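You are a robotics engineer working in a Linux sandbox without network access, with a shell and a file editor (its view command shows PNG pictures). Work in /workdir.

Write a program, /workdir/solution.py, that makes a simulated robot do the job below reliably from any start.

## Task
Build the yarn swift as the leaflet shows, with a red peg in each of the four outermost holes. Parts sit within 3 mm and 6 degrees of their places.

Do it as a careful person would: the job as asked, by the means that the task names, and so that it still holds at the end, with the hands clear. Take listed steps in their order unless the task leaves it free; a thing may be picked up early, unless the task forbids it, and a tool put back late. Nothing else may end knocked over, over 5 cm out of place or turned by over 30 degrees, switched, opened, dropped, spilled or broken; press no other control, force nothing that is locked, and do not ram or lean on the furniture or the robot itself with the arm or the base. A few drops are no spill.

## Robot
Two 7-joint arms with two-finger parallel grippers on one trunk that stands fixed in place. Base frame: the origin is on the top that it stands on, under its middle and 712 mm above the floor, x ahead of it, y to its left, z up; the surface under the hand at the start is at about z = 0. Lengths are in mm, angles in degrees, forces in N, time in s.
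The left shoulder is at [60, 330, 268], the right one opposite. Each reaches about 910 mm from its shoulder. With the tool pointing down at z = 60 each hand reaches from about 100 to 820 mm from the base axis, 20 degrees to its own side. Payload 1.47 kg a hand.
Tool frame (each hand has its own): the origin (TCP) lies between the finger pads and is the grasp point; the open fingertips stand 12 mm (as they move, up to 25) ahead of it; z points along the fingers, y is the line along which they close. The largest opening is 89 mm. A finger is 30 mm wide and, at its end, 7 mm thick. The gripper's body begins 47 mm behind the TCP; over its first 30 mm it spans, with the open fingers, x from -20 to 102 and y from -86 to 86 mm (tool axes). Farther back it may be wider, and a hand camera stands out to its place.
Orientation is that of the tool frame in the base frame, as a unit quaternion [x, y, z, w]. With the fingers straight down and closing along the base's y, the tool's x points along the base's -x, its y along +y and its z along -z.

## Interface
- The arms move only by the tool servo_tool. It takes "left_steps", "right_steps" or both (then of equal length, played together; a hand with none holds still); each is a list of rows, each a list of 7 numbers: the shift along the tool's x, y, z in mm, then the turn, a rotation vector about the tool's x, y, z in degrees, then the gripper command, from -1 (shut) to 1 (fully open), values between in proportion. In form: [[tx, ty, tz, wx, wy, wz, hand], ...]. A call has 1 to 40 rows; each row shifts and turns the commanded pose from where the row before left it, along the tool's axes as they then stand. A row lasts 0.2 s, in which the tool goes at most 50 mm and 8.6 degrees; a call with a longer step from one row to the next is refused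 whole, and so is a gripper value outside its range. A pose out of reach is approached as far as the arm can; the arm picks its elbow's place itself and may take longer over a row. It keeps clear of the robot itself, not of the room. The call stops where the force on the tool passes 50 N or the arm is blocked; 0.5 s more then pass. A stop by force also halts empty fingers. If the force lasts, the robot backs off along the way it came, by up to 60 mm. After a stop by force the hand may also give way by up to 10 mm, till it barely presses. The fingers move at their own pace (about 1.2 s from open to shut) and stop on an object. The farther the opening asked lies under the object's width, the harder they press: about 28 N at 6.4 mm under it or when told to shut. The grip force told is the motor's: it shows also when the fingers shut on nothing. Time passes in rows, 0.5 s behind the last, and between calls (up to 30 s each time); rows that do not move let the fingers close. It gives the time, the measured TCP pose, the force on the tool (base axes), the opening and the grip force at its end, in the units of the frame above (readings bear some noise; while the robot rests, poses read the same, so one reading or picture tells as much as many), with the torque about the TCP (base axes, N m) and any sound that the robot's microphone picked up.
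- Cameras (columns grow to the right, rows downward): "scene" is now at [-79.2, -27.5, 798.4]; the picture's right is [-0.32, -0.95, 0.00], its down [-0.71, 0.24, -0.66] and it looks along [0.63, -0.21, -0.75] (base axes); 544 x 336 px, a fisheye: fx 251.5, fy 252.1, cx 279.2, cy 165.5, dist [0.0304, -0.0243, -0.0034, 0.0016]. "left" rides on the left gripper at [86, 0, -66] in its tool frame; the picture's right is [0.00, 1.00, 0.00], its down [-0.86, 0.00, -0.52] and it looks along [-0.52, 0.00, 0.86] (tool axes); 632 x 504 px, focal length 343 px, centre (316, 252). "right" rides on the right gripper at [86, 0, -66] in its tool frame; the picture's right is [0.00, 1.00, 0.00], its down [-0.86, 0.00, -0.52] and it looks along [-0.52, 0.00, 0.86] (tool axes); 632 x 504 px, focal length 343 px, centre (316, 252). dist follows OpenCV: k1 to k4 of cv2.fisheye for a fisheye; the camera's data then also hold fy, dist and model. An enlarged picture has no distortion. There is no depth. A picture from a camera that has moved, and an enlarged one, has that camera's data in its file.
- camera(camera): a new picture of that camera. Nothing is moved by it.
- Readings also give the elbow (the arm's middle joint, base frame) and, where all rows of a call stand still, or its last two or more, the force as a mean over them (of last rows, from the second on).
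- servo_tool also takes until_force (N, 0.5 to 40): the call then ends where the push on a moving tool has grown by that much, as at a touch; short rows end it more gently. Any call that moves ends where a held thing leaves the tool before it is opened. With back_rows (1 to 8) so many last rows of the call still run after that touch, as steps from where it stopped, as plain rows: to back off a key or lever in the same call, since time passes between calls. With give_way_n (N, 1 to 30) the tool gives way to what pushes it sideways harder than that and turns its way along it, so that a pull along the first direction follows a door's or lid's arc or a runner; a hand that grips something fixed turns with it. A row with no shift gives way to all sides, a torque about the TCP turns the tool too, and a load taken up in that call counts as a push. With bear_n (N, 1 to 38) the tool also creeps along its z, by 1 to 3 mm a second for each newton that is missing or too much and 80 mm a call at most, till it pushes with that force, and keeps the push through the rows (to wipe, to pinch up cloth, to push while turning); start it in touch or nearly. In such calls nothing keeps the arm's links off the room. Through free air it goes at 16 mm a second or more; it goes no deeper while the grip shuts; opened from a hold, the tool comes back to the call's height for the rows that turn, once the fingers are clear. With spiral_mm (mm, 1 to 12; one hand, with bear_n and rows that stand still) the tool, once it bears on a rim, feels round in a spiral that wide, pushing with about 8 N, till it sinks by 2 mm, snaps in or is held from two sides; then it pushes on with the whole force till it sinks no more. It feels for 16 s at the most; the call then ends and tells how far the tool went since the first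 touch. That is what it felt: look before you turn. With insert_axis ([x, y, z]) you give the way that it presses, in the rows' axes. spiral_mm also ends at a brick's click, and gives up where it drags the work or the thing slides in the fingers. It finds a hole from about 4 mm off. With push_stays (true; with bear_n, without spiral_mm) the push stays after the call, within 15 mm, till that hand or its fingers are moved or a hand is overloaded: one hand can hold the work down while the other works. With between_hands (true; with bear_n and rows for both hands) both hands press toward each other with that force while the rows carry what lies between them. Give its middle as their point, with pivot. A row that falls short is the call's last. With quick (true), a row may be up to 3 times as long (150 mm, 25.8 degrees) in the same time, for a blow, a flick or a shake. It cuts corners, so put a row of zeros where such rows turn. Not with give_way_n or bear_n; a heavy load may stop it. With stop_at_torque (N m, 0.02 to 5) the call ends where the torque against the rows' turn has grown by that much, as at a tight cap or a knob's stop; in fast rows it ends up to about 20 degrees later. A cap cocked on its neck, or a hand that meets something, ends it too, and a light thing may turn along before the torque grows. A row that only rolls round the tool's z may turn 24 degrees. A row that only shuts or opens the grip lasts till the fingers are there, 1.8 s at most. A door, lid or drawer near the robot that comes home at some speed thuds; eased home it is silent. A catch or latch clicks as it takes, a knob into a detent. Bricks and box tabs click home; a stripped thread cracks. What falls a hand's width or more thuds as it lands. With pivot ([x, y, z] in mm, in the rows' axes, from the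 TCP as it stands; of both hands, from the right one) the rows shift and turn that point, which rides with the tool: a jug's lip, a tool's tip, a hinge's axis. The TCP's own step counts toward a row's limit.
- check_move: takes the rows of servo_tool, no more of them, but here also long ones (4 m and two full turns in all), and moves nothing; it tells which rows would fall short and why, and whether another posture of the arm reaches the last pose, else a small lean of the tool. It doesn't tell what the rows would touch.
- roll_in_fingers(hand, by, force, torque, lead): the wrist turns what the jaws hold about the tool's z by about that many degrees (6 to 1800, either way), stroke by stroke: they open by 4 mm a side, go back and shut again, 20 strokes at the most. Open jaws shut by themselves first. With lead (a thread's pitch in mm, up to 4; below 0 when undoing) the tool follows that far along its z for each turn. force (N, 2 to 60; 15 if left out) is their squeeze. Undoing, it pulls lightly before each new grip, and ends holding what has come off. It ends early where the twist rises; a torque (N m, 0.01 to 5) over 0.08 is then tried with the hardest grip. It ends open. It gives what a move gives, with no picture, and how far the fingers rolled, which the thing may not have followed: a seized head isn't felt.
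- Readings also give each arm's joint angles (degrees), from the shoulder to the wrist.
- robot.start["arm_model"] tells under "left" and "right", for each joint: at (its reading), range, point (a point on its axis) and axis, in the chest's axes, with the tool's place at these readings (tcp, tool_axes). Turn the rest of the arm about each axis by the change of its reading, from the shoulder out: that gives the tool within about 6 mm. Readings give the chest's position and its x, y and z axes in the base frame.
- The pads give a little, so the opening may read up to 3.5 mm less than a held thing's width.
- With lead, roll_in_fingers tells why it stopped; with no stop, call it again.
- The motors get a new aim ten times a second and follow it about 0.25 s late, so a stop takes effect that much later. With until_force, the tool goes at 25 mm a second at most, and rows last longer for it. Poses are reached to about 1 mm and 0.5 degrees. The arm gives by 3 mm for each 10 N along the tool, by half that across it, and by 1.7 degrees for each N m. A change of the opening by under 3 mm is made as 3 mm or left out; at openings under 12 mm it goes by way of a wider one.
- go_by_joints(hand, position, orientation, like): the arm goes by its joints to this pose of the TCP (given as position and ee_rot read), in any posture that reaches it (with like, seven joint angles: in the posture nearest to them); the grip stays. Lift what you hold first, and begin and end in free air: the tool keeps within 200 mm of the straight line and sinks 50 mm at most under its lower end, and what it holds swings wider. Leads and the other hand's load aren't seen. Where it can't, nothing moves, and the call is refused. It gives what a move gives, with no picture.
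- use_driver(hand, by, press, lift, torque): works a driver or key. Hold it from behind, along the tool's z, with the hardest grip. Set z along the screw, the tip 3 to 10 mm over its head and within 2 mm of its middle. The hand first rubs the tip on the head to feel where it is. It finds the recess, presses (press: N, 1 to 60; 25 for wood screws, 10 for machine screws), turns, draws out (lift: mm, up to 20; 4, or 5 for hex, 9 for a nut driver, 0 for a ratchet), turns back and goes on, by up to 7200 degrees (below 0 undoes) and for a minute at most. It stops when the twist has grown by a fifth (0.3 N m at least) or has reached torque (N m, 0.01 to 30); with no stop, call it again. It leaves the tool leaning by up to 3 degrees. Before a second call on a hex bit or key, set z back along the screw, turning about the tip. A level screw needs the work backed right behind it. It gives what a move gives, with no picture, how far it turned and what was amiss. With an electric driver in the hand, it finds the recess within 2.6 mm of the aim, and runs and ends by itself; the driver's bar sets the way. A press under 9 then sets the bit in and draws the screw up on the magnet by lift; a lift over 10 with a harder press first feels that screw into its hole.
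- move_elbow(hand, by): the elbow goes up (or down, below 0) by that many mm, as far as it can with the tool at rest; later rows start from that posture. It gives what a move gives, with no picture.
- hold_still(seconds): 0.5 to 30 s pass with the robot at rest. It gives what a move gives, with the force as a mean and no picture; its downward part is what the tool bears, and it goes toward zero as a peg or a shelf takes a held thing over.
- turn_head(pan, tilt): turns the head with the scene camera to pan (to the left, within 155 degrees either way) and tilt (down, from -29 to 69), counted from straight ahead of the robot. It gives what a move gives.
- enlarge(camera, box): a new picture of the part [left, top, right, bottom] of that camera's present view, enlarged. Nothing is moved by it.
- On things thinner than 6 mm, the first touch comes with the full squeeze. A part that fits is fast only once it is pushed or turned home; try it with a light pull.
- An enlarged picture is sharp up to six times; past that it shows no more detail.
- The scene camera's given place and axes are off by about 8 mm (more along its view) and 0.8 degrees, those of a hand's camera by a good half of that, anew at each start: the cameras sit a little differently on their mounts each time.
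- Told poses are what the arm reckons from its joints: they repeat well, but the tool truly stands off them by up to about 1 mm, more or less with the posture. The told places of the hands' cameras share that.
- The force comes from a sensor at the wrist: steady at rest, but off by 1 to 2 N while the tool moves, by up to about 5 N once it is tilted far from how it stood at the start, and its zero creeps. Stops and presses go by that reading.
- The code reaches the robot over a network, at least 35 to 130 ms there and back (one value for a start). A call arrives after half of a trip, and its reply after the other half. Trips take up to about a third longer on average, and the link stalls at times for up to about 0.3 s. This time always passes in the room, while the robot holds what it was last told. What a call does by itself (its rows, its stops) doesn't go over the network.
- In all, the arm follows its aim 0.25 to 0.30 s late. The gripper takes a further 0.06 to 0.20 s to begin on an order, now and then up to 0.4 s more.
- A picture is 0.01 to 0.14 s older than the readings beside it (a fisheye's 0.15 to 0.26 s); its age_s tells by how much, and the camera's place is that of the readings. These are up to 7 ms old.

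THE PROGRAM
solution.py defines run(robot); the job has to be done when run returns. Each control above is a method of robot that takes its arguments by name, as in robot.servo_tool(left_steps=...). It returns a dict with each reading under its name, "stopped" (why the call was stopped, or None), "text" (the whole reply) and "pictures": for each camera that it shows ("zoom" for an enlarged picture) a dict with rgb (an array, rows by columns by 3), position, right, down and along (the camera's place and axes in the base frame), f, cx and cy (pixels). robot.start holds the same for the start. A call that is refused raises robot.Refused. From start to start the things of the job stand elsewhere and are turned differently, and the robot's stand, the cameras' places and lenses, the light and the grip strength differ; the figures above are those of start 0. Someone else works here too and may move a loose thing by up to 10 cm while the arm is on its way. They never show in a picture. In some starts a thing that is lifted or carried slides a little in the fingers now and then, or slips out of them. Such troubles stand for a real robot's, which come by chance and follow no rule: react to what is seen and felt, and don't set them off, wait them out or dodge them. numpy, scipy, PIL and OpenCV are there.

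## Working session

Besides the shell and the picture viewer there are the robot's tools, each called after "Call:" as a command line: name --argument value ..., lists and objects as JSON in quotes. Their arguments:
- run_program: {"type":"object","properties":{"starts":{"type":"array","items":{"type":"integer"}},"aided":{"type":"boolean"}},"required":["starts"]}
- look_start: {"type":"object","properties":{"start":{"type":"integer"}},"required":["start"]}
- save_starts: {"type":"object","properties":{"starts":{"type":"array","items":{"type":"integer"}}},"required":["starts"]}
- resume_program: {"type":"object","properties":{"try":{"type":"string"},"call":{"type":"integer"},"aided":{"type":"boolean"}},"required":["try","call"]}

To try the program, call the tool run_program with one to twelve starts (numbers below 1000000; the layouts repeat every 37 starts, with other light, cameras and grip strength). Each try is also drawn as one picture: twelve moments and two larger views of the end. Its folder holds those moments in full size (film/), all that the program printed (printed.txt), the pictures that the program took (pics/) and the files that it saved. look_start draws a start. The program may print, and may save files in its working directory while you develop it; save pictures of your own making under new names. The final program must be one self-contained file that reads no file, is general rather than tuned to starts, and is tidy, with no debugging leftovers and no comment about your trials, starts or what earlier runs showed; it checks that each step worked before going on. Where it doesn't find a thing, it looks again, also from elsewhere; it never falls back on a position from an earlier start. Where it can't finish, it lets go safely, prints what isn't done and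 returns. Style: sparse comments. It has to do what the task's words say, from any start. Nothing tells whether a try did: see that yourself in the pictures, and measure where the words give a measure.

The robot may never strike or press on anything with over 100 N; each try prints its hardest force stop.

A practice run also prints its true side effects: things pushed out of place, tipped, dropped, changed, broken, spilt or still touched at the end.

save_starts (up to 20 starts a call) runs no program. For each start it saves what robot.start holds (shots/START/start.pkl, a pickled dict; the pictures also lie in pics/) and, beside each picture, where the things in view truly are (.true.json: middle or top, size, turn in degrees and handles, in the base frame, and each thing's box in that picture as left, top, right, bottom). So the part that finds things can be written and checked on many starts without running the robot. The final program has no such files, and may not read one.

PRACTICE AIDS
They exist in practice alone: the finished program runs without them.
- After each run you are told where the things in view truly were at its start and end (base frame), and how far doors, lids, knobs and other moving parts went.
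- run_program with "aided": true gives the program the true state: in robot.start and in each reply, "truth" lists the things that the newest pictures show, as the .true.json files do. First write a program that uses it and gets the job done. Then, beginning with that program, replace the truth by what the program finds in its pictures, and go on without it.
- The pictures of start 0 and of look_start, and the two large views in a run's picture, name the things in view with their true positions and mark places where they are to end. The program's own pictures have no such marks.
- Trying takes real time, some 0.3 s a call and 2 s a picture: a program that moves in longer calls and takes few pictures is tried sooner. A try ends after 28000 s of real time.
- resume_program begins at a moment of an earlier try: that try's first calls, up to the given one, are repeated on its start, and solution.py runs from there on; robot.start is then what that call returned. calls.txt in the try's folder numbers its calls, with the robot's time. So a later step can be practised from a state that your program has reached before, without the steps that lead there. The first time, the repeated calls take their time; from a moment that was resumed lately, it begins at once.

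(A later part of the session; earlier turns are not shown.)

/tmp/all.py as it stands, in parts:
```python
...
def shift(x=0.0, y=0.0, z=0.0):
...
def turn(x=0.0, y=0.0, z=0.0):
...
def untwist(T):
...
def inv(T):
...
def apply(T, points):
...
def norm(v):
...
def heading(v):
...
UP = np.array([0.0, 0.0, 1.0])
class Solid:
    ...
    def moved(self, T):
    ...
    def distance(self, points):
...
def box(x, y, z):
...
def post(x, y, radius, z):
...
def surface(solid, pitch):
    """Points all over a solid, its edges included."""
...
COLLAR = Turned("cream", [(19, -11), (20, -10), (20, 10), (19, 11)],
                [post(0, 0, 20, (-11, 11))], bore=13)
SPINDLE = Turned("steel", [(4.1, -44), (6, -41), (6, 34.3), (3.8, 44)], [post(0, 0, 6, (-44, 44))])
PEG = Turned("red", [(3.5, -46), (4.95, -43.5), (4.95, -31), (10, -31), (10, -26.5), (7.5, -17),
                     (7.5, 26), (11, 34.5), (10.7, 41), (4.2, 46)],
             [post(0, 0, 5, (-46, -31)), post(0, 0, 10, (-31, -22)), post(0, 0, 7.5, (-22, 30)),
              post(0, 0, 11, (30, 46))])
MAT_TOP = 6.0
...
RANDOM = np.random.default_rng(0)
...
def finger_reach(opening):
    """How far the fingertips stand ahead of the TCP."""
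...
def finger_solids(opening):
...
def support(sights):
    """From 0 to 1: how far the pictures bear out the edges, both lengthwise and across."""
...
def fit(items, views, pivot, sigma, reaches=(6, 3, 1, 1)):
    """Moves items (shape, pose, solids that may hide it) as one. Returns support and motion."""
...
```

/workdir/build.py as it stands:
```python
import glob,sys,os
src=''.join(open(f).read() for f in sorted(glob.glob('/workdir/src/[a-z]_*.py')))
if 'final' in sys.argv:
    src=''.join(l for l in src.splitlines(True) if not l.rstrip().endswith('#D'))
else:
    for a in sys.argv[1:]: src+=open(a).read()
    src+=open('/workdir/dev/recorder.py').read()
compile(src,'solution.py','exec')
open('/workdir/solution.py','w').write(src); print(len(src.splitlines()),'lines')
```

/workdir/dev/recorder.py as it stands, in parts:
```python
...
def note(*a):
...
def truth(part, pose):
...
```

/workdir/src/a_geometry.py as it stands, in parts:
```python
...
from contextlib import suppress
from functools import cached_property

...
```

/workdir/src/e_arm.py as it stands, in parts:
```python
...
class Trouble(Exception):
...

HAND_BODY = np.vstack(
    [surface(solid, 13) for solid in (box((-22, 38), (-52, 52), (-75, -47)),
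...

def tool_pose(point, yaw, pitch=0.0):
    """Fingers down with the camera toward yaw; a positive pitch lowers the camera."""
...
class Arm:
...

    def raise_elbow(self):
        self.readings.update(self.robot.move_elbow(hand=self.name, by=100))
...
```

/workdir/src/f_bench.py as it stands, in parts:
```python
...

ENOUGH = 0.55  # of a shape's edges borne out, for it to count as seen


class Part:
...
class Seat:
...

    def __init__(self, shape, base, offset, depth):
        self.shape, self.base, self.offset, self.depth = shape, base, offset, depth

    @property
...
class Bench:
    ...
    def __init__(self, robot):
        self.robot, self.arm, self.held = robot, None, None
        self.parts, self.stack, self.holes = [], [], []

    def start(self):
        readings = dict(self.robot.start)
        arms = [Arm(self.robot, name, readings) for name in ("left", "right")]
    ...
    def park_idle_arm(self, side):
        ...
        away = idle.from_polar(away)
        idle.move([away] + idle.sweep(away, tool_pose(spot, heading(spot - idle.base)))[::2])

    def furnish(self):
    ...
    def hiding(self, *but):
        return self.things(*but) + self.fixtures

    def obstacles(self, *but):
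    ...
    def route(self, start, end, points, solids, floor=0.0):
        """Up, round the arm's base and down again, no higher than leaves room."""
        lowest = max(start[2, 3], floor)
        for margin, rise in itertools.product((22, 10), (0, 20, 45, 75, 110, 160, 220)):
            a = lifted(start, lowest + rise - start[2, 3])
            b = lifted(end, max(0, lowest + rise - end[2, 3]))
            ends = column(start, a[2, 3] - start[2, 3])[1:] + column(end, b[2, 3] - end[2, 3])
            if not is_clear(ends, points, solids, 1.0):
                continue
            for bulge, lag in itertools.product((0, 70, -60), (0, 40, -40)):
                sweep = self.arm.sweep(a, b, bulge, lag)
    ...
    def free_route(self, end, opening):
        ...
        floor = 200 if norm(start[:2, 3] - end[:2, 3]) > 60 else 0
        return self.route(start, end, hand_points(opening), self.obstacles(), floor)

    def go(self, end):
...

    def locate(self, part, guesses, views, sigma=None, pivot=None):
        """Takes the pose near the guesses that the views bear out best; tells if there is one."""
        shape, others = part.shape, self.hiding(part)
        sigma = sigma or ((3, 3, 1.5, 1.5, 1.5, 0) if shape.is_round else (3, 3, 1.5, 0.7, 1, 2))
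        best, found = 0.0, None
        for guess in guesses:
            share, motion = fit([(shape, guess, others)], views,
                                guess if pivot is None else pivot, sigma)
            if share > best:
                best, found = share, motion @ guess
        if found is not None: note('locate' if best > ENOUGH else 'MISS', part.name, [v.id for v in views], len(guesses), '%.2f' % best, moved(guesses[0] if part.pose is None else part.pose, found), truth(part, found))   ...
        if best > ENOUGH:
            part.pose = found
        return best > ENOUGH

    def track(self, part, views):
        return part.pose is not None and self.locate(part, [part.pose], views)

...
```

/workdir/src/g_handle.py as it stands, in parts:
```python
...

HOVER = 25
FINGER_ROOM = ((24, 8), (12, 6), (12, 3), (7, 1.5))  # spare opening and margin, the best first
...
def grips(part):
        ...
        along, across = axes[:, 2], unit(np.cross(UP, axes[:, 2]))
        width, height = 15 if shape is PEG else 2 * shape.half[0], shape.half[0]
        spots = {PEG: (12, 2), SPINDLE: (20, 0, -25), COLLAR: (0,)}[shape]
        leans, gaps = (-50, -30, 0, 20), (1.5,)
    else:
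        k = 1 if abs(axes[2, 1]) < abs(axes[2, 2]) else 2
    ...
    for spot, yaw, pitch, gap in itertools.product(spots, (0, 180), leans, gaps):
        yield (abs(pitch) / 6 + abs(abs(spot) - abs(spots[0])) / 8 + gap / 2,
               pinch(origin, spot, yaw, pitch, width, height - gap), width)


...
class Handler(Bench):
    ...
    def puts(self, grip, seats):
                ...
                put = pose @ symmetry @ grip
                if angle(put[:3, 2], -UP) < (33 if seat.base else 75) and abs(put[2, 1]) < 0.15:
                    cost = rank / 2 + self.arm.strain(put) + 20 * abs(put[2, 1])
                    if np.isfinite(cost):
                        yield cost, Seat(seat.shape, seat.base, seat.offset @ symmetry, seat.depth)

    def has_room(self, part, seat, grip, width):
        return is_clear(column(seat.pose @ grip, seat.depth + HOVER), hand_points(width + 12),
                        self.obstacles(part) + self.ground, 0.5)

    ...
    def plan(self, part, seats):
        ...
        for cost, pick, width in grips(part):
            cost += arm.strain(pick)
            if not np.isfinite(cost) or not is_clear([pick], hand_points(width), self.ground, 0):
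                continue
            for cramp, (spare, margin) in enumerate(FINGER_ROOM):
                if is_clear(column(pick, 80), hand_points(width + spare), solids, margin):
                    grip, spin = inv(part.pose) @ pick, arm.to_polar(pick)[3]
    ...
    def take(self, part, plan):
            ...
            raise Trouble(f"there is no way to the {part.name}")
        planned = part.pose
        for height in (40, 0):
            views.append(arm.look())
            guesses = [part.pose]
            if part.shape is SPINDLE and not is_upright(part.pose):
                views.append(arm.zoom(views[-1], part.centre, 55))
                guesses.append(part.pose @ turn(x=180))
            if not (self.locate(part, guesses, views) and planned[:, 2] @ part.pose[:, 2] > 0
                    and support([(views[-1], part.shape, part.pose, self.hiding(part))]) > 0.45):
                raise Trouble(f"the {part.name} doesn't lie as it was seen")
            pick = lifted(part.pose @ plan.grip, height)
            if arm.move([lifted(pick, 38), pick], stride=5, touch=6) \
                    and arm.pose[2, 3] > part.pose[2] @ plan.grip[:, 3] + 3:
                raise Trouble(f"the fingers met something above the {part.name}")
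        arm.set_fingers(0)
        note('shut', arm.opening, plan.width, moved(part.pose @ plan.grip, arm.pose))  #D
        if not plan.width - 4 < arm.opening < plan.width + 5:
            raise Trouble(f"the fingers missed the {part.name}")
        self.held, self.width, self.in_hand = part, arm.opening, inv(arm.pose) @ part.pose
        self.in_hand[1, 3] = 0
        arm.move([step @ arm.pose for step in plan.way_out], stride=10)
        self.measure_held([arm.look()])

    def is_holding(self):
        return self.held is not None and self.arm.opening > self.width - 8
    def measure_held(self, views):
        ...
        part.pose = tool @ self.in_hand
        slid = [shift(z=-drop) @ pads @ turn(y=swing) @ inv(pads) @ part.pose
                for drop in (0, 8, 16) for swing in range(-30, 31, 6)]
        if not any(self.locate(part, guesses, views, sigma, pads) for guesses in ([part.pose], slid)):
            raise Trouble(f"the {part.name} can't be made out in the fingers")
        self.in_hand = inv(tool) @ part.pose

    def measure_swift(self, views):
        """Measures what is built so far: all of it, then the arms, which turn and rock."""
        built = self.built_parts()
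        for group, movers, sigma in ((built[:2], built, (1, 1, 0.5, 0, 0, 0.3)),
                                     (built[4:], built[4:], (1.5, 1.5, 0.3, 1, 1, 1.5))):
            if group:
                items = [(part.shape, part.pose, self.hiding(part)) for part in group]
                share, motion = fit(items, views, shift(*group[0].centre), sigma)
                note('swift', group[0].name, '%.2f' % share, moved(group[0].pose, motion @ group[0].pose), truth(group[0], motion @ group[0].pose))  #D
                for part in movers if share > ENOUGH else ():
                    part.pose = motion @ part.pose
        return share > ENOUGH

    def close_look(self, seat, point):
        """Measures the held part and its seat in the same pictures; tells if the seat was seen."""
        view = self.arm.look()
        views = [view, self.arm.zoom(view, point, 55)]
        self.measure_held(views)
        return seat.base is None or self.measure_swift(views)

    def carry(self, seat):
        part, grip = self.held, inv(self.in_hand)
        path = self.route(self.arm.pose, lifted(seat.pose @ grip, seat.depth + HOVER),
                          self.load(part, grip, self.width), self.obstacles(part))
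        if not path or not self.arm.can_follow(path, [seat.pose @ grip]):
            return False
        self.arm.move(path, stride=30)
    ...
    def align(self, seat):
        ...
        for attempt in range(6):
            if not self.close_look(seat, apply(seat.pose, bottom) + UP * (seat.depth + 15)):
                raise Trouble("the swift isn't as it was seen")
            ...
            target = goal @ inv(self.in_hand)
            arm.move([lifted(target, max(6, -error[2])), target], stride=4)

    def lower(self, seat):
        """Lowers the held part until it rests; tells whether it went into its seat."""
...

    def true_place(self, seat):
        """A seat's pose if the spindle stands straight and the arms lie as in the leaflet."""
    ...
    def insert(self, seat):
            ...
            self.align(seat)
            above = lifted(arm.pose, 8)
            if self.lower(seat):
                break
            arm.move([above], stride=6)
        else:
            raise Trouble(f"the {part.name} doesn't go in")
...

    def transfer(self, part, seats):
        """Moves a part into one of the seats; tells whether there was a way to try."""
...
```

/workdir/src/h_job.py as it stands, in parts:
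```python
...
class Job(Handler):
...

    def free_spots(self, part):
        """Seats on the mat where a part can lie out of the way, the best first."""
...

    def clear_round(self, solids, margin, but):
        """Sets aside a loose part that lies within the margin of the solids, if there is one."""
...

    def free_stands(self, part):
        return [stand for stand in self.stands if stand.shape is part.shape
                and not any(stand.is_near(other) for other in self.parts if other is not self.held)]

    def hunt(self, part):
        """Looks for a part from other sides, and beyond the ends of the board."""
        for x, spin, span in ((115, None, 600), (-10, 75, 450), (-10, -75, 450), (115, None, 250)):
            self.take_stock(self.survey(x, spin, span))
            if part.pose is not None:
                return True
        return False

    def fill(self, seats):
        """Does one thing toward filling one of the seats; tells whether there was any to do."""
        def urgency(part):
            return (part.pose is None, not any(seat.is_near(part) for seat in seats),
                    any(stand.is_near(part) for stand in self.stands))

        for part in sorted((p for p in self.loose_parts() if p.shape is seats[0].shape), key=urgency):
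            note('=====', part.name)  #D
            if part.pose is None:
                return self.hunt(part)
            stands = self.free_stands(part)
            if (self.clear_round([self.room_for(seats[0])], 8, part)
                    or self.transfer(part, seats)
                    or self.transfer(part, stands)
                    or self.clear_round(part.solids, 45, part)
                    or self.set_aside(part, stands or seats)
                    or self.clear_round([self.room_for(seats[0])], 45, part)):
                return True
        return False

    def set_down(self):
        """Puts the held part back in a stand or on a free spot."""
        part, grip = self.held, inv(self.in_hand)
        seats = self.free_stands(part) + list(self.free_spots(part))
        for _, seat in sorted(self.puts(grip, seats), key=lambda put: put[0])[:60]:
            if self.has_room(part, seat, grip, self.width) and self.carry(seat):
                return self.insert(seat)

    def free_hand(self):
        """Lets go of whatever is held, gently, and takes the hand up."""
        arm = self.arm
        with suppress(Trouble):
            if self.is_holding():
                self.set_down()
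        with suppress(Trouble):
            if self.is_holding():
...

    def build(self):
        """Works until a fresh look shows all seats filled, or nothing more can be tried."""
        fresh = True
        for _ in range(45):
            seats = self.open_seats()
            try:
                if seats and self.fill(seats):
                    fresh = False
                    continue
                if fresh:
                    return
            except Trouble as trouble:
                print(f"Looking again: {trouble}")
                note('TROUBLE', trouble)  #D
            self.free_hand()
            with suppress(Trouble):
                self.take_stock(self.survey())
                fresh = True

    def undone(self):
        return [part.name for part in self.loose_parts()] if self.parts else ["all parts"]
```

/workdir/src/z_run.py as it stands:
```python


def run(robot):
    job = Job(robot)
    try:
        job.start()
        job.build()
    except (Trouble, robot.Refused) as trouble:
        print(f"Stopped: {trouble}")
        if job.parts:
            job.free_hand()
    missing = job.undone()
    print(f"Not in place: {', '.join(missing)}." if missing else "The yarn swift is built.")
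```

```bash
cd /workdir
cat > dev/ed.py <<'EOF'
def sub(f,a,b,n=1):
    f='/workdir/src/'+[x for x in __import__('os').listdir('/workdir/src') if x.startswith(f+'_')][0] if len(f)==1 else f
    s=open(f).read(); assert s.count(a)>=1,(f,a); assert n==0 or s.count(a)==1,('many',f,a); open(f,'w').write(s.replace(a,b))
def between(f,a,b,new):
    f='/workdir/src/'+[x for x in __import__('os').listdir('/workdir/src') if x.startswith(f+'_')][0] if len(f)==1 else f
    s=open(f).read(); i=s.index(a); j=s.index(b,i+1) if b else len(s); open(f,'w').write(s[:i]+new+s[j:])
EOF
python - <<'EOF'
exec(open('/workdir/dev/ed.py').read())
between('e','HAND_BODY = np','def tool_pose','''HAND_BODY = [box((-22, 38), (-52, 52), (-75, -47)), box((-32, 32), (-52, 52), (-110, -80)),
             box((-59, -32), (-18, 18), (-126, -84)), box((69, 103), (-15, 15), (-84, -48)),
             box((45, 75), (-7, 7), (-120, -84)),
             post(0, 0, 52, (-220, -120)), post(0, 0, 70, (-330, -230))]
BODY_POINTS = np.vstack([surface(s, s.half[0] / 2 if s.is_round else 13) for s in HAND_BODY])


@cache
def hand_points(opening):
    tip, y = finger_reach(opening), opening / 2
    links = [(x, s * (y + 17 + 31 * t), tip - 38 - 30 * t)
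             for x in (-9, 9) for s in (-1, 1) for t in np.linspace(0, 1, 5)]
    return np.vstack([BODY_POINTS, links] + [surface(s, 10) for s in finger_solids(opening)])


def hand_solids(pose, opening):
    links = box((-9, 9), (-opening / 2 - 48, opening / 2 + 48), (-47, -25))
    return [solid.moved(pose) for solid in HAND_BODY + finger_solids(opening) + [links]]


''')
sub('a','from functools import cached_property','from functools import cache, cached_property')

sub('f','''    def __init__(self, shape, base, offset, depth):
        self.shape, self.base, self.offset, self.depth = shape, base, offset, depth
''','''    def __init__(self, shape, base, offset, depth=0, beside=()):
        self.shape, self.base, self.offset, self.depth = shape, base, offset, depth
        self.beside = list(beside)

    def turned(self, symmetry):
        return Seat(self.shape, self.base, self.offset @ symmetry, self.depth, self.beside)
''')
sub('f','''        self.parts, self.stack, self.holes = [], [], []
''','''        self.parts, self.stack, self.holes = [], [], []
        self.helping = []  # the other hand's solids, while it is over the mat
        self.setbacks = 0
''')
sub('f','return self.things(*but) + self.fixtures\n','return self.things(*but) + self.fixtures + self.helping\n')
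sub('f','itertools.product((22, 10),','itertools.product((28, 10),')
sub('f','''        return self.route(start, end, hand_points(opening), self.obstacles(), floor)
''','''        return self.route(start, end, hand_points(opening), self.obstacles() + self.helping, floor)
''')
sub('f','''            ends = column(start, a[2, 3] - start[2, 3])[1:] + column(end, b[2, 3] - end[2, 3])
            if not is_clear(ends, points, solids, 1.0):
                continue
''','''            if not (is_clear(column(start, a[2, 3] - start[2, 3]), points, untouched, 0.0)
                    and is_clear(column(end, b[2, 3] - end[2, 3]), points, solids, 1.0)):
                continue
''')
sub('f','''        lowest = max(start[2, 3], floor)
''','''        lowest = max(start[2, 3], floor)
        untouched = [solid for solid in solids if is_clear([start], points, [solid], 0.0)]
''')
between('f','    def locate(','    def track(','''    def locate(self, part, guesses, views, sigma=None, pivot=None):
        """Takes the pose near the guesses that the views bear out best; gives its support, or 0."""
        shape, others = part.shape, self.hiding(part)
        sigma = sigma or ((3, 3, 1.5, 1.5, 1.5, 0) if shape.is_round else (3, 3, 1.5, 0.7, 1, 2))
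        best, found = 0.0, None
        for guess in guesses:
            share, motion = fit([(shape, guess, others)], views,
                                guess if pivot is None else pivot, sigma)
            if share > best:
                best, found = share, motion @ guess
        if found is not None: note('locate' if best > ENOUGH else 'MISS', part.name, [v.id for v in views], len(guesses), '%.2f' % best, moved(guesses[0] if part.pose is None else part.pose, found), truth(part, found))  #D
        if best < ENOUGH:
            return 0.0
        part.pose = found
        return best

''')
sub('f','''ENOUGH = 0.55  # of a shape's edges borne out, for it to count as seen
''','''ENOUGH, SURE = 0.55, 0.8  # of a shape's edges borne out: for it to count as seen, beyond doubt
''')

sub('g','HOVER = 25','HOVER = 30')
sub('g','''        width, height = 15 if shape is PEG else 2 * shape.half[0], shape.half[0]
        spots = {PEG: (12, 2), SPINDLE: (20, 0, -25), COLLAR: (0,)}[shape]
        leans, gaps = (-50, -30, 0, 20), (1.5,)
''','''        width, height = 2 * shape.half[0], shape.half[0]
        spots = {PEG: (30, 45, 8, -30), SPINDLE: (22, 35, 0, -22, -40), COLLAR: (0,)}[shape]
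        leans, gaps = leans + (-60,) * (shape is COLLAR), (1.5, height - 2.5)
''')
sub('g','''        yield (abs(pitch) / 6 + abs(abs(spot) - abs(spots[0])) / 8 + gap / 2,
               pinch(origin, spot, yaw, pitch, width, height - gap), width)
''','''        if shape is PEG:
            width = 2 * np.interp(spot + np.arange(-15, 16), *shape.profile.T[::-1]).max()
        yield (abs(pitch) / 6 + abs(abs(spot) - abs(spots[0])) / 8 + gap / 2,
               pinch(origin, spot, yaw, pitch, width, height - gap), width)
''')
sub('g','''< (33 if seat.base else 75) and''','''< 33 and''')
sub('g','''yield cost, Seat(seat.shape, seat.base, seat.offset @ symmetry, seat.depth)''','''yield cost, seat.turned(symmetry)''')
sub('g','''self.obstacles(part) + self.ground, 0.5)''','''self.obstacles(part) + self.ground + seat.beside, 0.5)''')
sub('g','''            cost += arm.strain(pick)
''','''            cost += arm.strain(pick) + 3 * max(0, self.setbacks - 1) * RANDOM.random()
''')
sub('g','''hand_points(width + spare), solids, margin):''','''hand_points(width + spare), solids + self.helping,
                            margin):''')
between('g','        planned = part.pose\n','    def is_holding','''        planned = part.pose
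        for height in (40, 0):
            views.append(arm.look())
            guesses = [part.pose]
            if part.shape is SPINDLE and not is_upright(part.pose):
                views.append(arm.zoom(views[-1], part.centre, 55))
                guesses.append(part.pose @ turn(x=180))
            if not (self.locate(part, guesses, views) and planned[:, 2] @ part.pose[:, 2] > 0
                    and support([(views[-1], part.shape, part.pose, self.hiding(part))]) > 0.45
                    or self.helping):
                raise Trouble(f"the {part.name} doesn't lie as it was seen")
            pick = lifted(part.pose @ plan.grip, height)
            if arm.move([lifted(pick, 38), pick], stride=5, touch=6) \\
                    and arm.pose[2, 3] > part.pose[2] @ plan.grip[:, 3] + 3:
                raise Trouble(f"the fingers met something above the {part.name}")
        arm.shut(plan.width)
        note('shut', arm.opening, plan.width, moved(part.pose @ plan.grip, arm.pose))  #D
        self.held, self.width, self.in_hand = part, arm.opening, inv(arm.pose) @ part.pose
        self.in_hand[1, 3] = 0
        self.dismiss_helper()
        arm.move([step @ arm.pose for step in plan.way_out], stride=10)
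        self.close_look(None, apply(arm.pose, self.in_hand[:3, 3]))

''')
between('g','        slid = [shift','    def carry(','''        slid = [shift(z=-drop) @ pads @ turn(y=swing) @ inv(pads) @ part.pose
                for drop in (0, 7, 14, 21, 28, -7) for swing in range(-28, 29, 7)]
        share = self.locate(part, [part.pose], views, sigma, pads)
        if share < SURE and not (self.locate(part, slid + [part.pose], views, sigma, pads) or share):
            raise Trouble(f"the {part.name} can't be made out in the fingers")
        self.in_hand = inv(tool) @ part.pose

    def measure_swift(self, base, views):
        """Measures the feet, then the arms, which turn and rock; tells whether the base is seen."""
        built = self.built_parts()
        stages = [(built[:2], built, (1, 1, 0.5, 0, 0, 0.3)),
                  (built[4:], built[4:], (1.5, 1.5, 0.3, 1, 1, 1.5))]
        if base in built[4:] and len(built) > 5:
            bar = [base] + [peg for peg in built[6:] if abs(apply(inv(base.pose), peg.centre)[1]) < 30]
            stages.append((bar, bar, (0.5, 0.5, 0.3, 0.5, 2, 0.5)))
        for group, movers, sigma in stages:
            if group:
                items = [(part.shape, part.pose, self.hiding(part)) for part in group]
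                share, motion = fit(items, views, level(group[0].pose), sigma)
                note('swift', group[0].name, len(group), '%.2f' % share, moved(group[0].pose, motion @ group[0].pose), truth(group[0], motion @ group[0].pose))  #D
                for part in movers if share > ENOUGH else ():
                    part.pose = motion @ part.pose
        return share > ENOUGH

    def close_look(self, base, point):
        """Measures the held part and its base in the same pictures; tells if the base was seen."""
        view = self.arm.look()
        views = [view, self.arm.zoom(view, point, 55)]
        self.measure_held(views)
        return base is None or self.measure_swift(base, views)

''')
sub('g','self.close_look(seat,','self.close_look(seat.base,',0)
sub('g','            self.measure_swift(views)','            self.measure_swift(seat.base, views)')
sub('g','''            arm.move([lifted(target, max(6, -error[2])), target], stride=4)
''','''            if arm.move([lifted(target, max(6, -error[2])), target], stride=4, touch=8):
                arm.move([lifted(arm.pose, 15)], stride=8)
''')
between('g','    def lower(','    def true_place','''    def slide(self, seat, start, end):
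        """The way in or out. A peg goes in a zigzag, as its arm tips at the least friction."""
        if seat.shape is not PEG or seat.base is None:
            return [end]
        outward = 1.2 * seat.base.pose[:3, 0]
        heights = np.linspace(start[2, 3] - end[2, 3], 0, 10)
        sways = (0, 0, 0, 0, 1, -1, 1, -1, 1, -1)[::1 if heights[0] > 0 else -1]
        return [shift(*sway * outward + z * UP) @ end for sway, z in zip(sways, heights)] + [end]

    def lower(self, seat):
        """Lowers the held part until it rests; tells whether it went into its seat."""
        part, arm = self.held, self.arm
        goal = lifted(self.true_place(seat), -1.5) if part.shape is not PEG else lifted(
            part.pose, seat.pose[2, 3] - part.centre[2] + 0.5)
        end = shift(*goal[:3, 3] - part.centre) @ arm.pose
        for _ in range(3):
            height = arm.pose[2, 3]
            touched = arm.move(self.slide(seat, arm.pose, end), stride=2, touch=5)
            if not touched or arm.pose[2, 3] < end[2, 3] + 3 or arm.pose[2, 3] > height - 1:
                break
        seen = self.close_look(seat.base, seat.pose[:3, 3] - UP * part.shape.half[2] / 2)
        note('lowered', touched, arm.pose[:3, 3] - end[:3, 3], untwist(inv(seat.pose) @ part.pose))  #D
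        return seen and seat.is_near(part, 4, 5)

''')
sub('g','''            above = lifted(arm.pose, 8)
            if self.lower(seat):
                break
            arm.move([above], stride=6)
''','''            above = lifted(arm.pose, 5)
            if self.lower(seat):
                break
            arm.move(self.slide(seat, arm.pose, above), stride=2)
''')
open('/workdir/src/g_handle.py','a').write('''
    def station(self, roll=0, radius=555, height=230, lean=90):
        """Where the other hand holds a part: level, and pointing along the mat."""
        azimuth = -65 * np.sign(self.idle.base[1])
        return self.idle.from_polar((azimuth, radius, height, 0, 0, -lean)) @ turn(z=roll)

    def helper_path(self):
        midway = self.station(0, 400, 300, 45)
        return (self.idle.sweep(self.parked, midway)[::2]
                + self.idle.sweep(midway, self.station(0, 510))[::2])

    def dismiss_helper(self):
        if self.helping:
            helper, self.helping = self.idle, []
            helper.set_fingers(50)
            helper.move([helper.pose @ shift(z=-45)], stride=15)
            helper.move(self.helper_path()[::-1])

    def hand_over(self, seat, before, after):
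        """Gives the hovering part to the other hand, which then rolls it over."""
        part, arm, helper = self.held, self.arm, self.idle
        self.close_look(None, seat.pose[:3, 3] + HOVER * UP)
        if not self.has_room(part, seat, inv(self.in_hand), self.width - 6):
            raise Trouble(f"the {part.name} sits too far askew in the fingers")
        arm.move([seat.pose @ inv(self.in_hand)], stride=10)
        self.helping = hand_solids(self.station(after), 25)
        helper.set_fingers(50)
        helper.move(self.helper_path() + [self.station(before, 510)])
        helper.move([self.station(before)], stride=5, touch=10)
        helper.shut(2 * part.shape.half.min())
        self.release()
        arm.move([lifted(arm.pose, 70)])
        helper.move([self.station(0), self.station(after)])
        part.pose = self.station(after) @ inv(self.station(before)) @ seat.pose

    def turn_over(self, part):
        """Leaves a part right way up in the other hand; tells whether there was a way to try."""
        is_pin = part.shape in (PEG, SPINDLE)
        upright = level(self.station() @ turn(y=-90)) @ (
            shift(12, 0, 28) if is_pin else shift(part.shape.half[0] - 10))
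        for before, after in itertools.permutations((0, 90, -90), 2):
            if part.shape is not COLLAR and is_pin == (after == 0):
                offered = self.station(before) @ inv(self.station(after)) @ upright
                plan = self.plan(part, [Seat(part.shape, None, offered, 0,
                                             hand_solids(self.station(before), 50))])
                if plan:
                    self.fetch(part, plan)
                    self.hand_over(plan.seat, before, after)
                    return True
        return False
''')
between('g','    def transfer(','    def station(','''    def fetch(self, part, plan):
        self.take(part, plan)
        if not self.carry(plan.seat):
            raise Trouble(f"there is no way for the {part.name}")

    def transfer(self, part, seats):
        """Moves a part into one of the seats; tells whether there was a way to try."""
        plan = self.plan(part, seats)
        if plan:
            self.fetch(part, plan)
            self.insert(plan.seat)
            self.arm.raise_elbow()
        return plan is not None

''')
sub('e','''    def raise_elbow(''','''    def shut(self, width):
        self.set_fingers(0)
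        if not width - 5 < self.opening < width + 5:
            raise Trouble("the fingers didn't shut on what they were to take")

    def raise_elbow(''')
sub('f','''        idle.move([away] + idle.sweep(away, tool_pose(spot, heading(spot - idle.base)))[::2])
''','''        self.parked = tool_pose(spot, heading(spot - idle.base))
        idle.move([away] + idle.sweep(away, self.parked)[::2])
''')

between('h','    def free_spots(','    def clear_round','''    def free_stands(self, part):
        return [stand for stand in self.stands if stand.shape is part.shape
                and not any(stand.is_near(other) for other in self.parts if other is not self.held)]

    def free_spots(self, part):
        """Seats where a part can lie out of the way with the same side up, the best first."""
        shape, up = part.shape, part.pose[2, :3]
        if shape in (PEG, SPINDLE) and is_upright(part.pose):
            return self.free_stands(part)
        if shape.is_round:
            rest = turn(y=0 if is_upright(part.pose) else 90)
        else:
            rest = turn(x=90 * round(heading(up[::-1]) / 90))
        body = apply(rest, shape.body)
        places = np.array([shift(x, y) @ turn(z=yaw) for x in range(-110, 111, 22)
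                           for y in range(-520, 521, 26) for yaw in range(0, 360, 30)])
        points = apply(places, body[::len(body) // 50 | 1])
        over_mat = (np.abs(points[..., :2]) < (150, 390)).all(-1).mean(1)
        places[:, 2, 3] = MAT_TOP * (over_mat > 0) - body[:, 2].min()
        poses = self.board @ places @ rest
        points = apply(poses, shape.body[::len(body) // 50 | 1])
        taken = self.obstacles(part) + [self.room_for(seat) for seat in self.stack]
        room = np.min([solid.distance(points).min(1) for solid in taken], 0)
        reach = norm(poses[:, :3, 3] - self.arm.base)
        scores = (np.minimum(room, 70 if shape.is_round else 45)
                  - norm(poses[:, :3, 3] - part.centre) / 25
                  - np.maximum(0, np.maximum(240 - reach, reach - 600)) / 2)
        scores[(room < 10) | (over_mat > 0) & (over_mat < 0.8)] = -np.inf
        spots = []
        while len(spots) < 16 and np.isfinite(scores.max()):
            best = scores.argmax()
            spots.append(Seat(shape, None, poses[best]))
            scores[norm(points - points[best]).max(1) < 50] = -np.inf
        return spots

    def set_aside(self, part):
        note('set aside', part.name)  #D
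        return self.transfer(part, self.free_spots(part))

''')
between('h','''    def free_stands(self, part):
        return [stand for stand in self.stands if stand.shape is part.shape
                and not any(stand.is_near(other) for other in self.parts if other is not self.held)]

    def hunt''','    def hunt','')
between('h','            stands = self.free_stands(part)\n','    def free_hand','''            room = [self.room_for(seats[0])]
            if (self.clear_round(room, 4, part)
                    or self.transfer(part, seats)
                    or self.turn_over(part) and (self.transfer(part, seats) or self.set_aside(part))
                    or self.clear_round(part.solids, 40, part)
                    or self.clear_round(room, 30, part)
                    or self.set_aside(part)):
                return True
        return False

    def set_down(self):
        """Puts the held part back in a stand or on a free spot."""
        part, grip = self.held, inv(self.in_hand)
        part.pose = self.arm.pose @ self.in_hand
        for _, seat in sorted(self.puts(grip, self.free_spots(part)), key=lambda put: put[0])[:60]:
            if self.has_room(part, seat, grip, self.width) and self.carry(seat):
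                return self.insert(seat)

''')
sub('h','''        arm = self.arm
        with suppress(Trouble):
''','''        arm = self.arm
        with suppress(Trouble):
            self.dismiss_helper()
        with suppress(Trouble):
''')
between('h','    def build(',None,'''    def build(self):
        """Works until a fresh look shows all seats filled, or nothing more can be tried."""
        fresh, record = True, 0
        while self.setbacks < 10:
            seats = self.open_seats()
            if len(self.built_parts()) > record:
                record, self.setbacks = len(self.built_parts()), 0
            else:
                self.setbacks += 1
            try:
                if seats and self.fill(seats):
                    fresh = False
                    continue
                if fresh:
                    return
            except Trouble as trouble:
                print(f"Looking again: {trouble}")
                note('TROUBLE', trouble)  #D
            self.free_hand()
            self.take_stock(self.survey())
            fresh = True
        raise Trouble("too many attempts have failed")

    def undone(self):
        return [part.name for part in self.loose_parts()] if self.parts else ["all parts"]
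''')
open('/workdir/src/z_run.py','w').write('''

def run(robot):
    job = Job(robot)
    try:
        job.start()
        job.build()
        missing = job.undone()
    except (Trouble, robot.Refused) as trouble:
        print(f"Stopped: {trouble}")
        if job.parts:
            job.free_hand()
        missing = job.undone() + ["the last check"]
    print(f"Not done: {', '.join(missing)}." if missing else "The yarn swift is built.")
''')
EOF
sed -n 1,200p src/h_job.py | grep -n "def "; python build.py
```

```text
6:    def open_seats(self):
13:    def room_for(self, seat):
20:    def free_stands(self, part):
24:    def free_spots(self, part):
55:    def set_aside(self, part):
59:    def clear_round(self, solids, margin, but):
66:    def hunt(self, part):
74:    def fill(self, seats):
76:        def urgency(part):
94:    def set_down(self):
102:    def free_hand(self):
122:    def build(self):
145:    def undone(self):
1758 lines
```

Call:
run_program --starts '[0,6,12,13]' --aided true

```text
start 0: the program ran to its end; ended at 841 s after 608 calls; force stops 0; side effects: none; picture: runs/020_start0/film.png
truly, at the start (base frame, mm): swift cross foot middle [365.0, -140.0, 18.0], turned -90.0 degrees; swift collar middle [223.0, -325.0, 17.0], turned -18.0 degrees; plain swift arm middle [150.0, -205.0, 15.0], turned -90.0 degrees; teal swift arm middle [150.0, -595.0, 15.0], turned -90.0 degrees; swift peg middle [255.0, -630.0, 53.0], turned -90.0 degrees; swift peg middle [255.0, -715.0, 53.0], turned -90.0 degrees; swift peg middle [345.0, -630.0, 53.0], turned -90.0 degrees; swift peg middle [345.0, -715.0, 53.0], turned -90.0 degrees; jute pouch middle [635.0, -143.0, 310.0], turned -90.0 degrees; sealed crayon case middle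 [625.0, 87.0, 422.0], turned -90.0 degrees; twine roll middle [624.0, -383.0, 322.0], turned -90.0 degrees; twine roll middle [624.0, -383.0, 246.0], turned -90.0 degrees; paper towel roll middle [590.0, 383.0, 302.0], turned 90.0 degrees; yarn swift leaflet middle [510.0, -400.0, 133.0], turned -90.0 degrees
truly, at the end (base frame, mm): swift cross foot middle [285.0, -399.0, 18.0], turned -180.0 degrees; swift spindle middle [285.0, -399.0, 54.0], turned 133.0 degrees; swift collar middle [285.0, -399.0, 41.0], turned -36.0 degrees; plain swift arm middle [285.0, -399.0, 61.0], turned 135.0 degrees; teal swift arm middle [285.0, -399.0, 61.0], turned 45.0 degrees; swift peg middle [402.0, -282.0, 101.0], turned -31.0 degrees; swift peg middle [168.0, -516.0, 101.0], turned -91.0 degrees; swift peg middle [401.0, -516.0, 101.0], turned -75.0 degrees; swift peg middle [169.0, -282.0, 101.0], turned -15.0 degrees; coloured pencil middle [610.0, -713.0, 308.0], turned -167.0 degrees; coloured pencil middle [610.0, -751.0, 308.0], turned -133.0 degrees; coloured pencil middle [610.0, -770.0, 308.0], turned -146.0 degrees; coloured pencil middle [617.0, -720.0, 307.0], turned 117.0 degrees; coloured pencil middle [616.0, -778.0, 307.0], turned -155.0 degrees; coloured pencil middle [623.0, -764.0, 305.0], turned 143.0 degrees; paper towel roll middle [590.0, 383.0, 302.0], turned 90.0 degrees
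truly, parts that move: left socket flap turns from 0 (shut) to 95 (open) degrees: -0 at the start, -0 to -0 on the way, -0 at the end
Looking again: the cross foot doesn't lie as it was seen
Looking again: the cross foot doesn't go in
Looking again: the cross foot doesn't go in
Looking again: stopped in row 13 (right hand): the held thing left the tool; the commanded pose is now the measured one
Looking again: stopped in row 8 (right hand): the held thing left the tool; the commanded pose is now the measured one
The yarn swift is built.

start 6: the program ran to its end; ended at 462 s after 336 calls; force stops 0; side effects: none; picture: runs/020_start6/film.png
truly, at the start (base frame, mm): swift cross foot middle [365.0, -90.0, 18.0], turned -90.0 degrees; swift collar middle [261.0, -5.0, 17.0], turned 110.0 degrees; plain swift arm middle [161.0, -194.0, 15.0], turned 87.0 degrees; teal swift arm middle [162.0, -587.0, 15.0], turned 75.0 degrees; swift peg middle [255.0, -580.0, 53.0], turned -90.0 degrees; swift peg middle [255.0, -665.0, 53.0], turned -90.0 degrees; swift peg middle [345.0, -580.0, 53.0], turned -90.0 degrees; swift peg middle [345.0, -665.0, 53.0], turned -90.0 degrees; felt pen middle [612.0, -95.0, 302.0], turned 50.0 degrees; felt pen middle [612.0, -124.0, 298.0], turned 56.0 degrees; felt pen middle [629.0, -113.0, 295.0], turned -165.0 degrees; jute pouch middle [635.0, -93.0, 310.0], turned -90.0 degrees; sealed crayon case middle [625.0, 137.0, 422.0], turned -90.0 degrees; twine roll middle [624.0, -333.0, 322.0], turned -90.0 degrees; twine roll middle [624.0, -333.0, 246.0], turned -90.0 degrees; twine roll middle [624.0, -397.0, 322.0], turned -90.0 degrees
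truly, at the end (base frame, mm): swift cross foot middle [285.0, -350.0, 18.0], turned 180.0 degrees; swift spindle middle [285.0, -350.0, 54.0], turned -147.0 degrees; swift collar middle [285.0, -350.0, 41.0], turned 57.0 degrees; plain swift arm middle [285.0, -350.0, 61.0], turned -45.0 degrees; teal swift arm middle [285.0, -350.0, 61.0], turned -135.0 degrees; swift peg middle [401.0, -233.0, 101.0], turned -17.0 degrees; swift peg middle [168.0, -233.0, 101.0], turned 13.0 degrees; swift peg middle [401.0, -466.0, 101.0], turned -75.0 degrees; swift peg middle [168.0, -467.0, 101.0], turned -90.0 degrees; paper towel roll middle [590.0, 433.0, 302.0], turned 90.0 degrees; jute pouch middle [635.0, -93.0, 310.0], turned -90.0 degrees; sealed crayon case middle [625.0, 137.0, 422.0], turned -90.0 degrees; left socket flap middle [578.0, 400.0, 4.0], turned to -0.0 degrees (shut 0.0, open 95.0); yarn swift leaflet middle [516.0, -353.0, 133.0], turned -92.0 degrees
truly, parts that move: left socket flap turns from 0 (shut) to 95 (open) degrees: -0 at the start, -0 to -0 on the way, -0 at the end
Looking again: stopped in row 20 (right hand): the held thing left the tool; the commanded pose is now the measured one
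The yarn swift is built.

start 12: the program ran to its end; ended at 451 s after 343 calls; force stops 0; side effects: none; picture: runs/020_start12/film.png
truly, at the start (base frame, mm): swift cross foot middle [365.0, 110.0, 18.0], turned -90.0 degrees; swift spindle middle [255.0, 150.0, 50.0], turned -90.0 degrees; swift collar middle [205.0, 167.0, 17.0], turned 67.0 degrees; plain swift arm middle [150.0, 45.0, 15.0], turned -90.0 degrees; teal swift arm middle [209.0, -173.0, 15.0], turned -91.0 degrees; swift peg middle [255.0, -380.0, 53.0], turned -90.0 degrees; swift peg middle [255.0, -465.0, 53.0], turned -90.0 degrees; swift peg middle [345.0, -380.0, 53.0], turned -90.0 degrees; swift peg middle [345.0, -465.0, 53.0], turned -90.0 degrees; felt pen middle [612.0, 76.0, 298.0], turned 56.0 degrees; twine roll middle [623.0, -133.0, 322.0], turned -90.0 degrees; felt pen middle [612.0, 105.0, 302.0], turned 50.0 degrees; felt pen middle [629.0, 87.0, 295.0], turned -165.0 degrees; felt pen middle [625.0, 101.0, 298.0], turned -103.0 degrees; felt pen middle [612.0, 120.0, 302.0], turned -99.0 degrees; twine roll middle [623.0, -133.0, 246.0], turned -90.0 degrees
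truly, at the end (base frame, mm): swift cross foot middle [285.0, -151.0, 18.0], turned 180.0 degrees; swift spindle middle [285.0, -151.0, 54.0], turned -120.0 degrees; swift collar middle [284.0, -151.0, 41.0], turned 33.0 degrees; plain swift arm middle [284.0, -150.0, 61.0], turned 135.0 degrees; teal swift arm middle [285.0, -150.0, 61.0], turned -135.0 degrees; swift peg middle [401.0, -33.0, 101.0], turned -30.0 degrees; swift peg middle [401.0, -267.0, 101.0], turned -44.0 degrees; swift peg middle [168.0, -33.0, 101.0], turned -15.0 degrees; swift peg middle [168.0, -267.0, 101.0], turned -30.0 degrees; felt pen middle [613.0, 136.0, 298.0], turned -100.0 degrees; felt pen middle [612.0, 120.0, 302.0], turned -99.0 degrees; felt pen middle [612.0, 105.0, 302.0], turned 50.0 degrees; felt pen middle [612.0, 76.0, 298.0], turned 56.0 degrees; jute pouch middle [635.0, 107.0, 310.0], turned -90.0 degrees; paper towel roll middle [590.0, 633.0, 302.0], turned 90.0 degrees; sealed crayon case middle [625.0, 336.0, 422.0], turned -90.0 degrees
truly, parts that move: left socket flap turns from 0 (shut) to 95 (open) degrees: -0 at the start, -0 to -0 on the way, -0 at the end
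The yarn swift is built.

start 13: the program ran to its end; ended at 470 s after 342 calls; force stops 0; side effects: none; picture: runs/020_start13/film.png
truly, at the start (base frame, mm): swift cross foot middle [320.0, -83.0, 18.0], turned 93.0 degrees; swift spindle middle [255.0, -50.0, 50.0], turned -90.0 degrees; swift collar middle [386.0, -19.0, 17.0], turned -132.0 degrees; plain swift arm middle [150.0, -155.0, 15.0], turned -90.0 degrees; teal swift arm middle [150.0, -545.0, 15.0], turned -90.0 degrees; swift peg middle [255.0, -580.0, 53.0], turned -90.0 degrees; swift peg middle [255.0, -665.0, 53.0], turned -90.0 degrees; swift peg middle [345.0, -580.0, 53.0], turned -90.0 degrees; swift peg middle [345.0, -665.0, 53.0], turned -90.0 degrees; felt pen middle [613.0, -64.0, 298.0], turned -100.0 degrees; felt pen middle [612.0, -80.0, 302.0], turned -99.0 degrees; felt pen middle [612.0, -95.0, 302.0], turned 50.0 degrees; felt pen middle [612.0, -124.0, 298.0], turned 56.0 degrees; felt pen middle [629.0, -113.0, 295.0], turned -165.0 degrees; jute pouch middle [635.0, -93.0, 310.0], turned -90.0 degrees; sealed crayon case middle [625.0, 136.0, 422.0], turned -90.0 degrees
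truly, at the end (base frame, mm): swift cross foot middle [285.0, -350.0, 18.0], turned 0.0 degrees; swift spindle middle [285.0, -350.0, 54.0], turned -147.0 degrees; swift collar middle [285.0, -349.0, 41.0], turned 174.0 degrees; plain swift arm middle [285.0, -350.0, 61.0], turned 135.0 degrees; teal swift arm middle [285.0, -350.0, 61.0], turned 45.0 degrees; swift peg middle [400.0, -233.0, 101.0], turned -14.0 degrees; swift peg middle [169.0, -234.0, 101.0], turned 12.0 degrees; swift peg middle [401.0, -467.0, 101.0], turned -75.0 degrees; swift peg middle [169.0, -468.0, 101.0], turned -91.0 degrees; jute pouch middle [635.0, -93.0, 310.0], turned -90.0 degrees; paper towel roll middle [590.0, 433.0, 302.0], turned 90.0 degrees; sealed crayon case middle [625.0, 136.0, 422.0], turned -90.0 degrees; twine roll middle [623.0, -333.0, 246.0], turned -90.0 degrees; left socket flap middle [579.0, 400.0, 4.0], turned to -0.0 degrees (shut 0.0, open 95.0); yarn swift leaflet middle [512.0, -349.0, 133.0], turned -89.0 degrees
truly, parts that move: left socket flap turns from 0 (shut) to 95 (open) degrees: -0 at the start, -0 to -0 on the way, -0 at the end
The yarn swift is built.
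```

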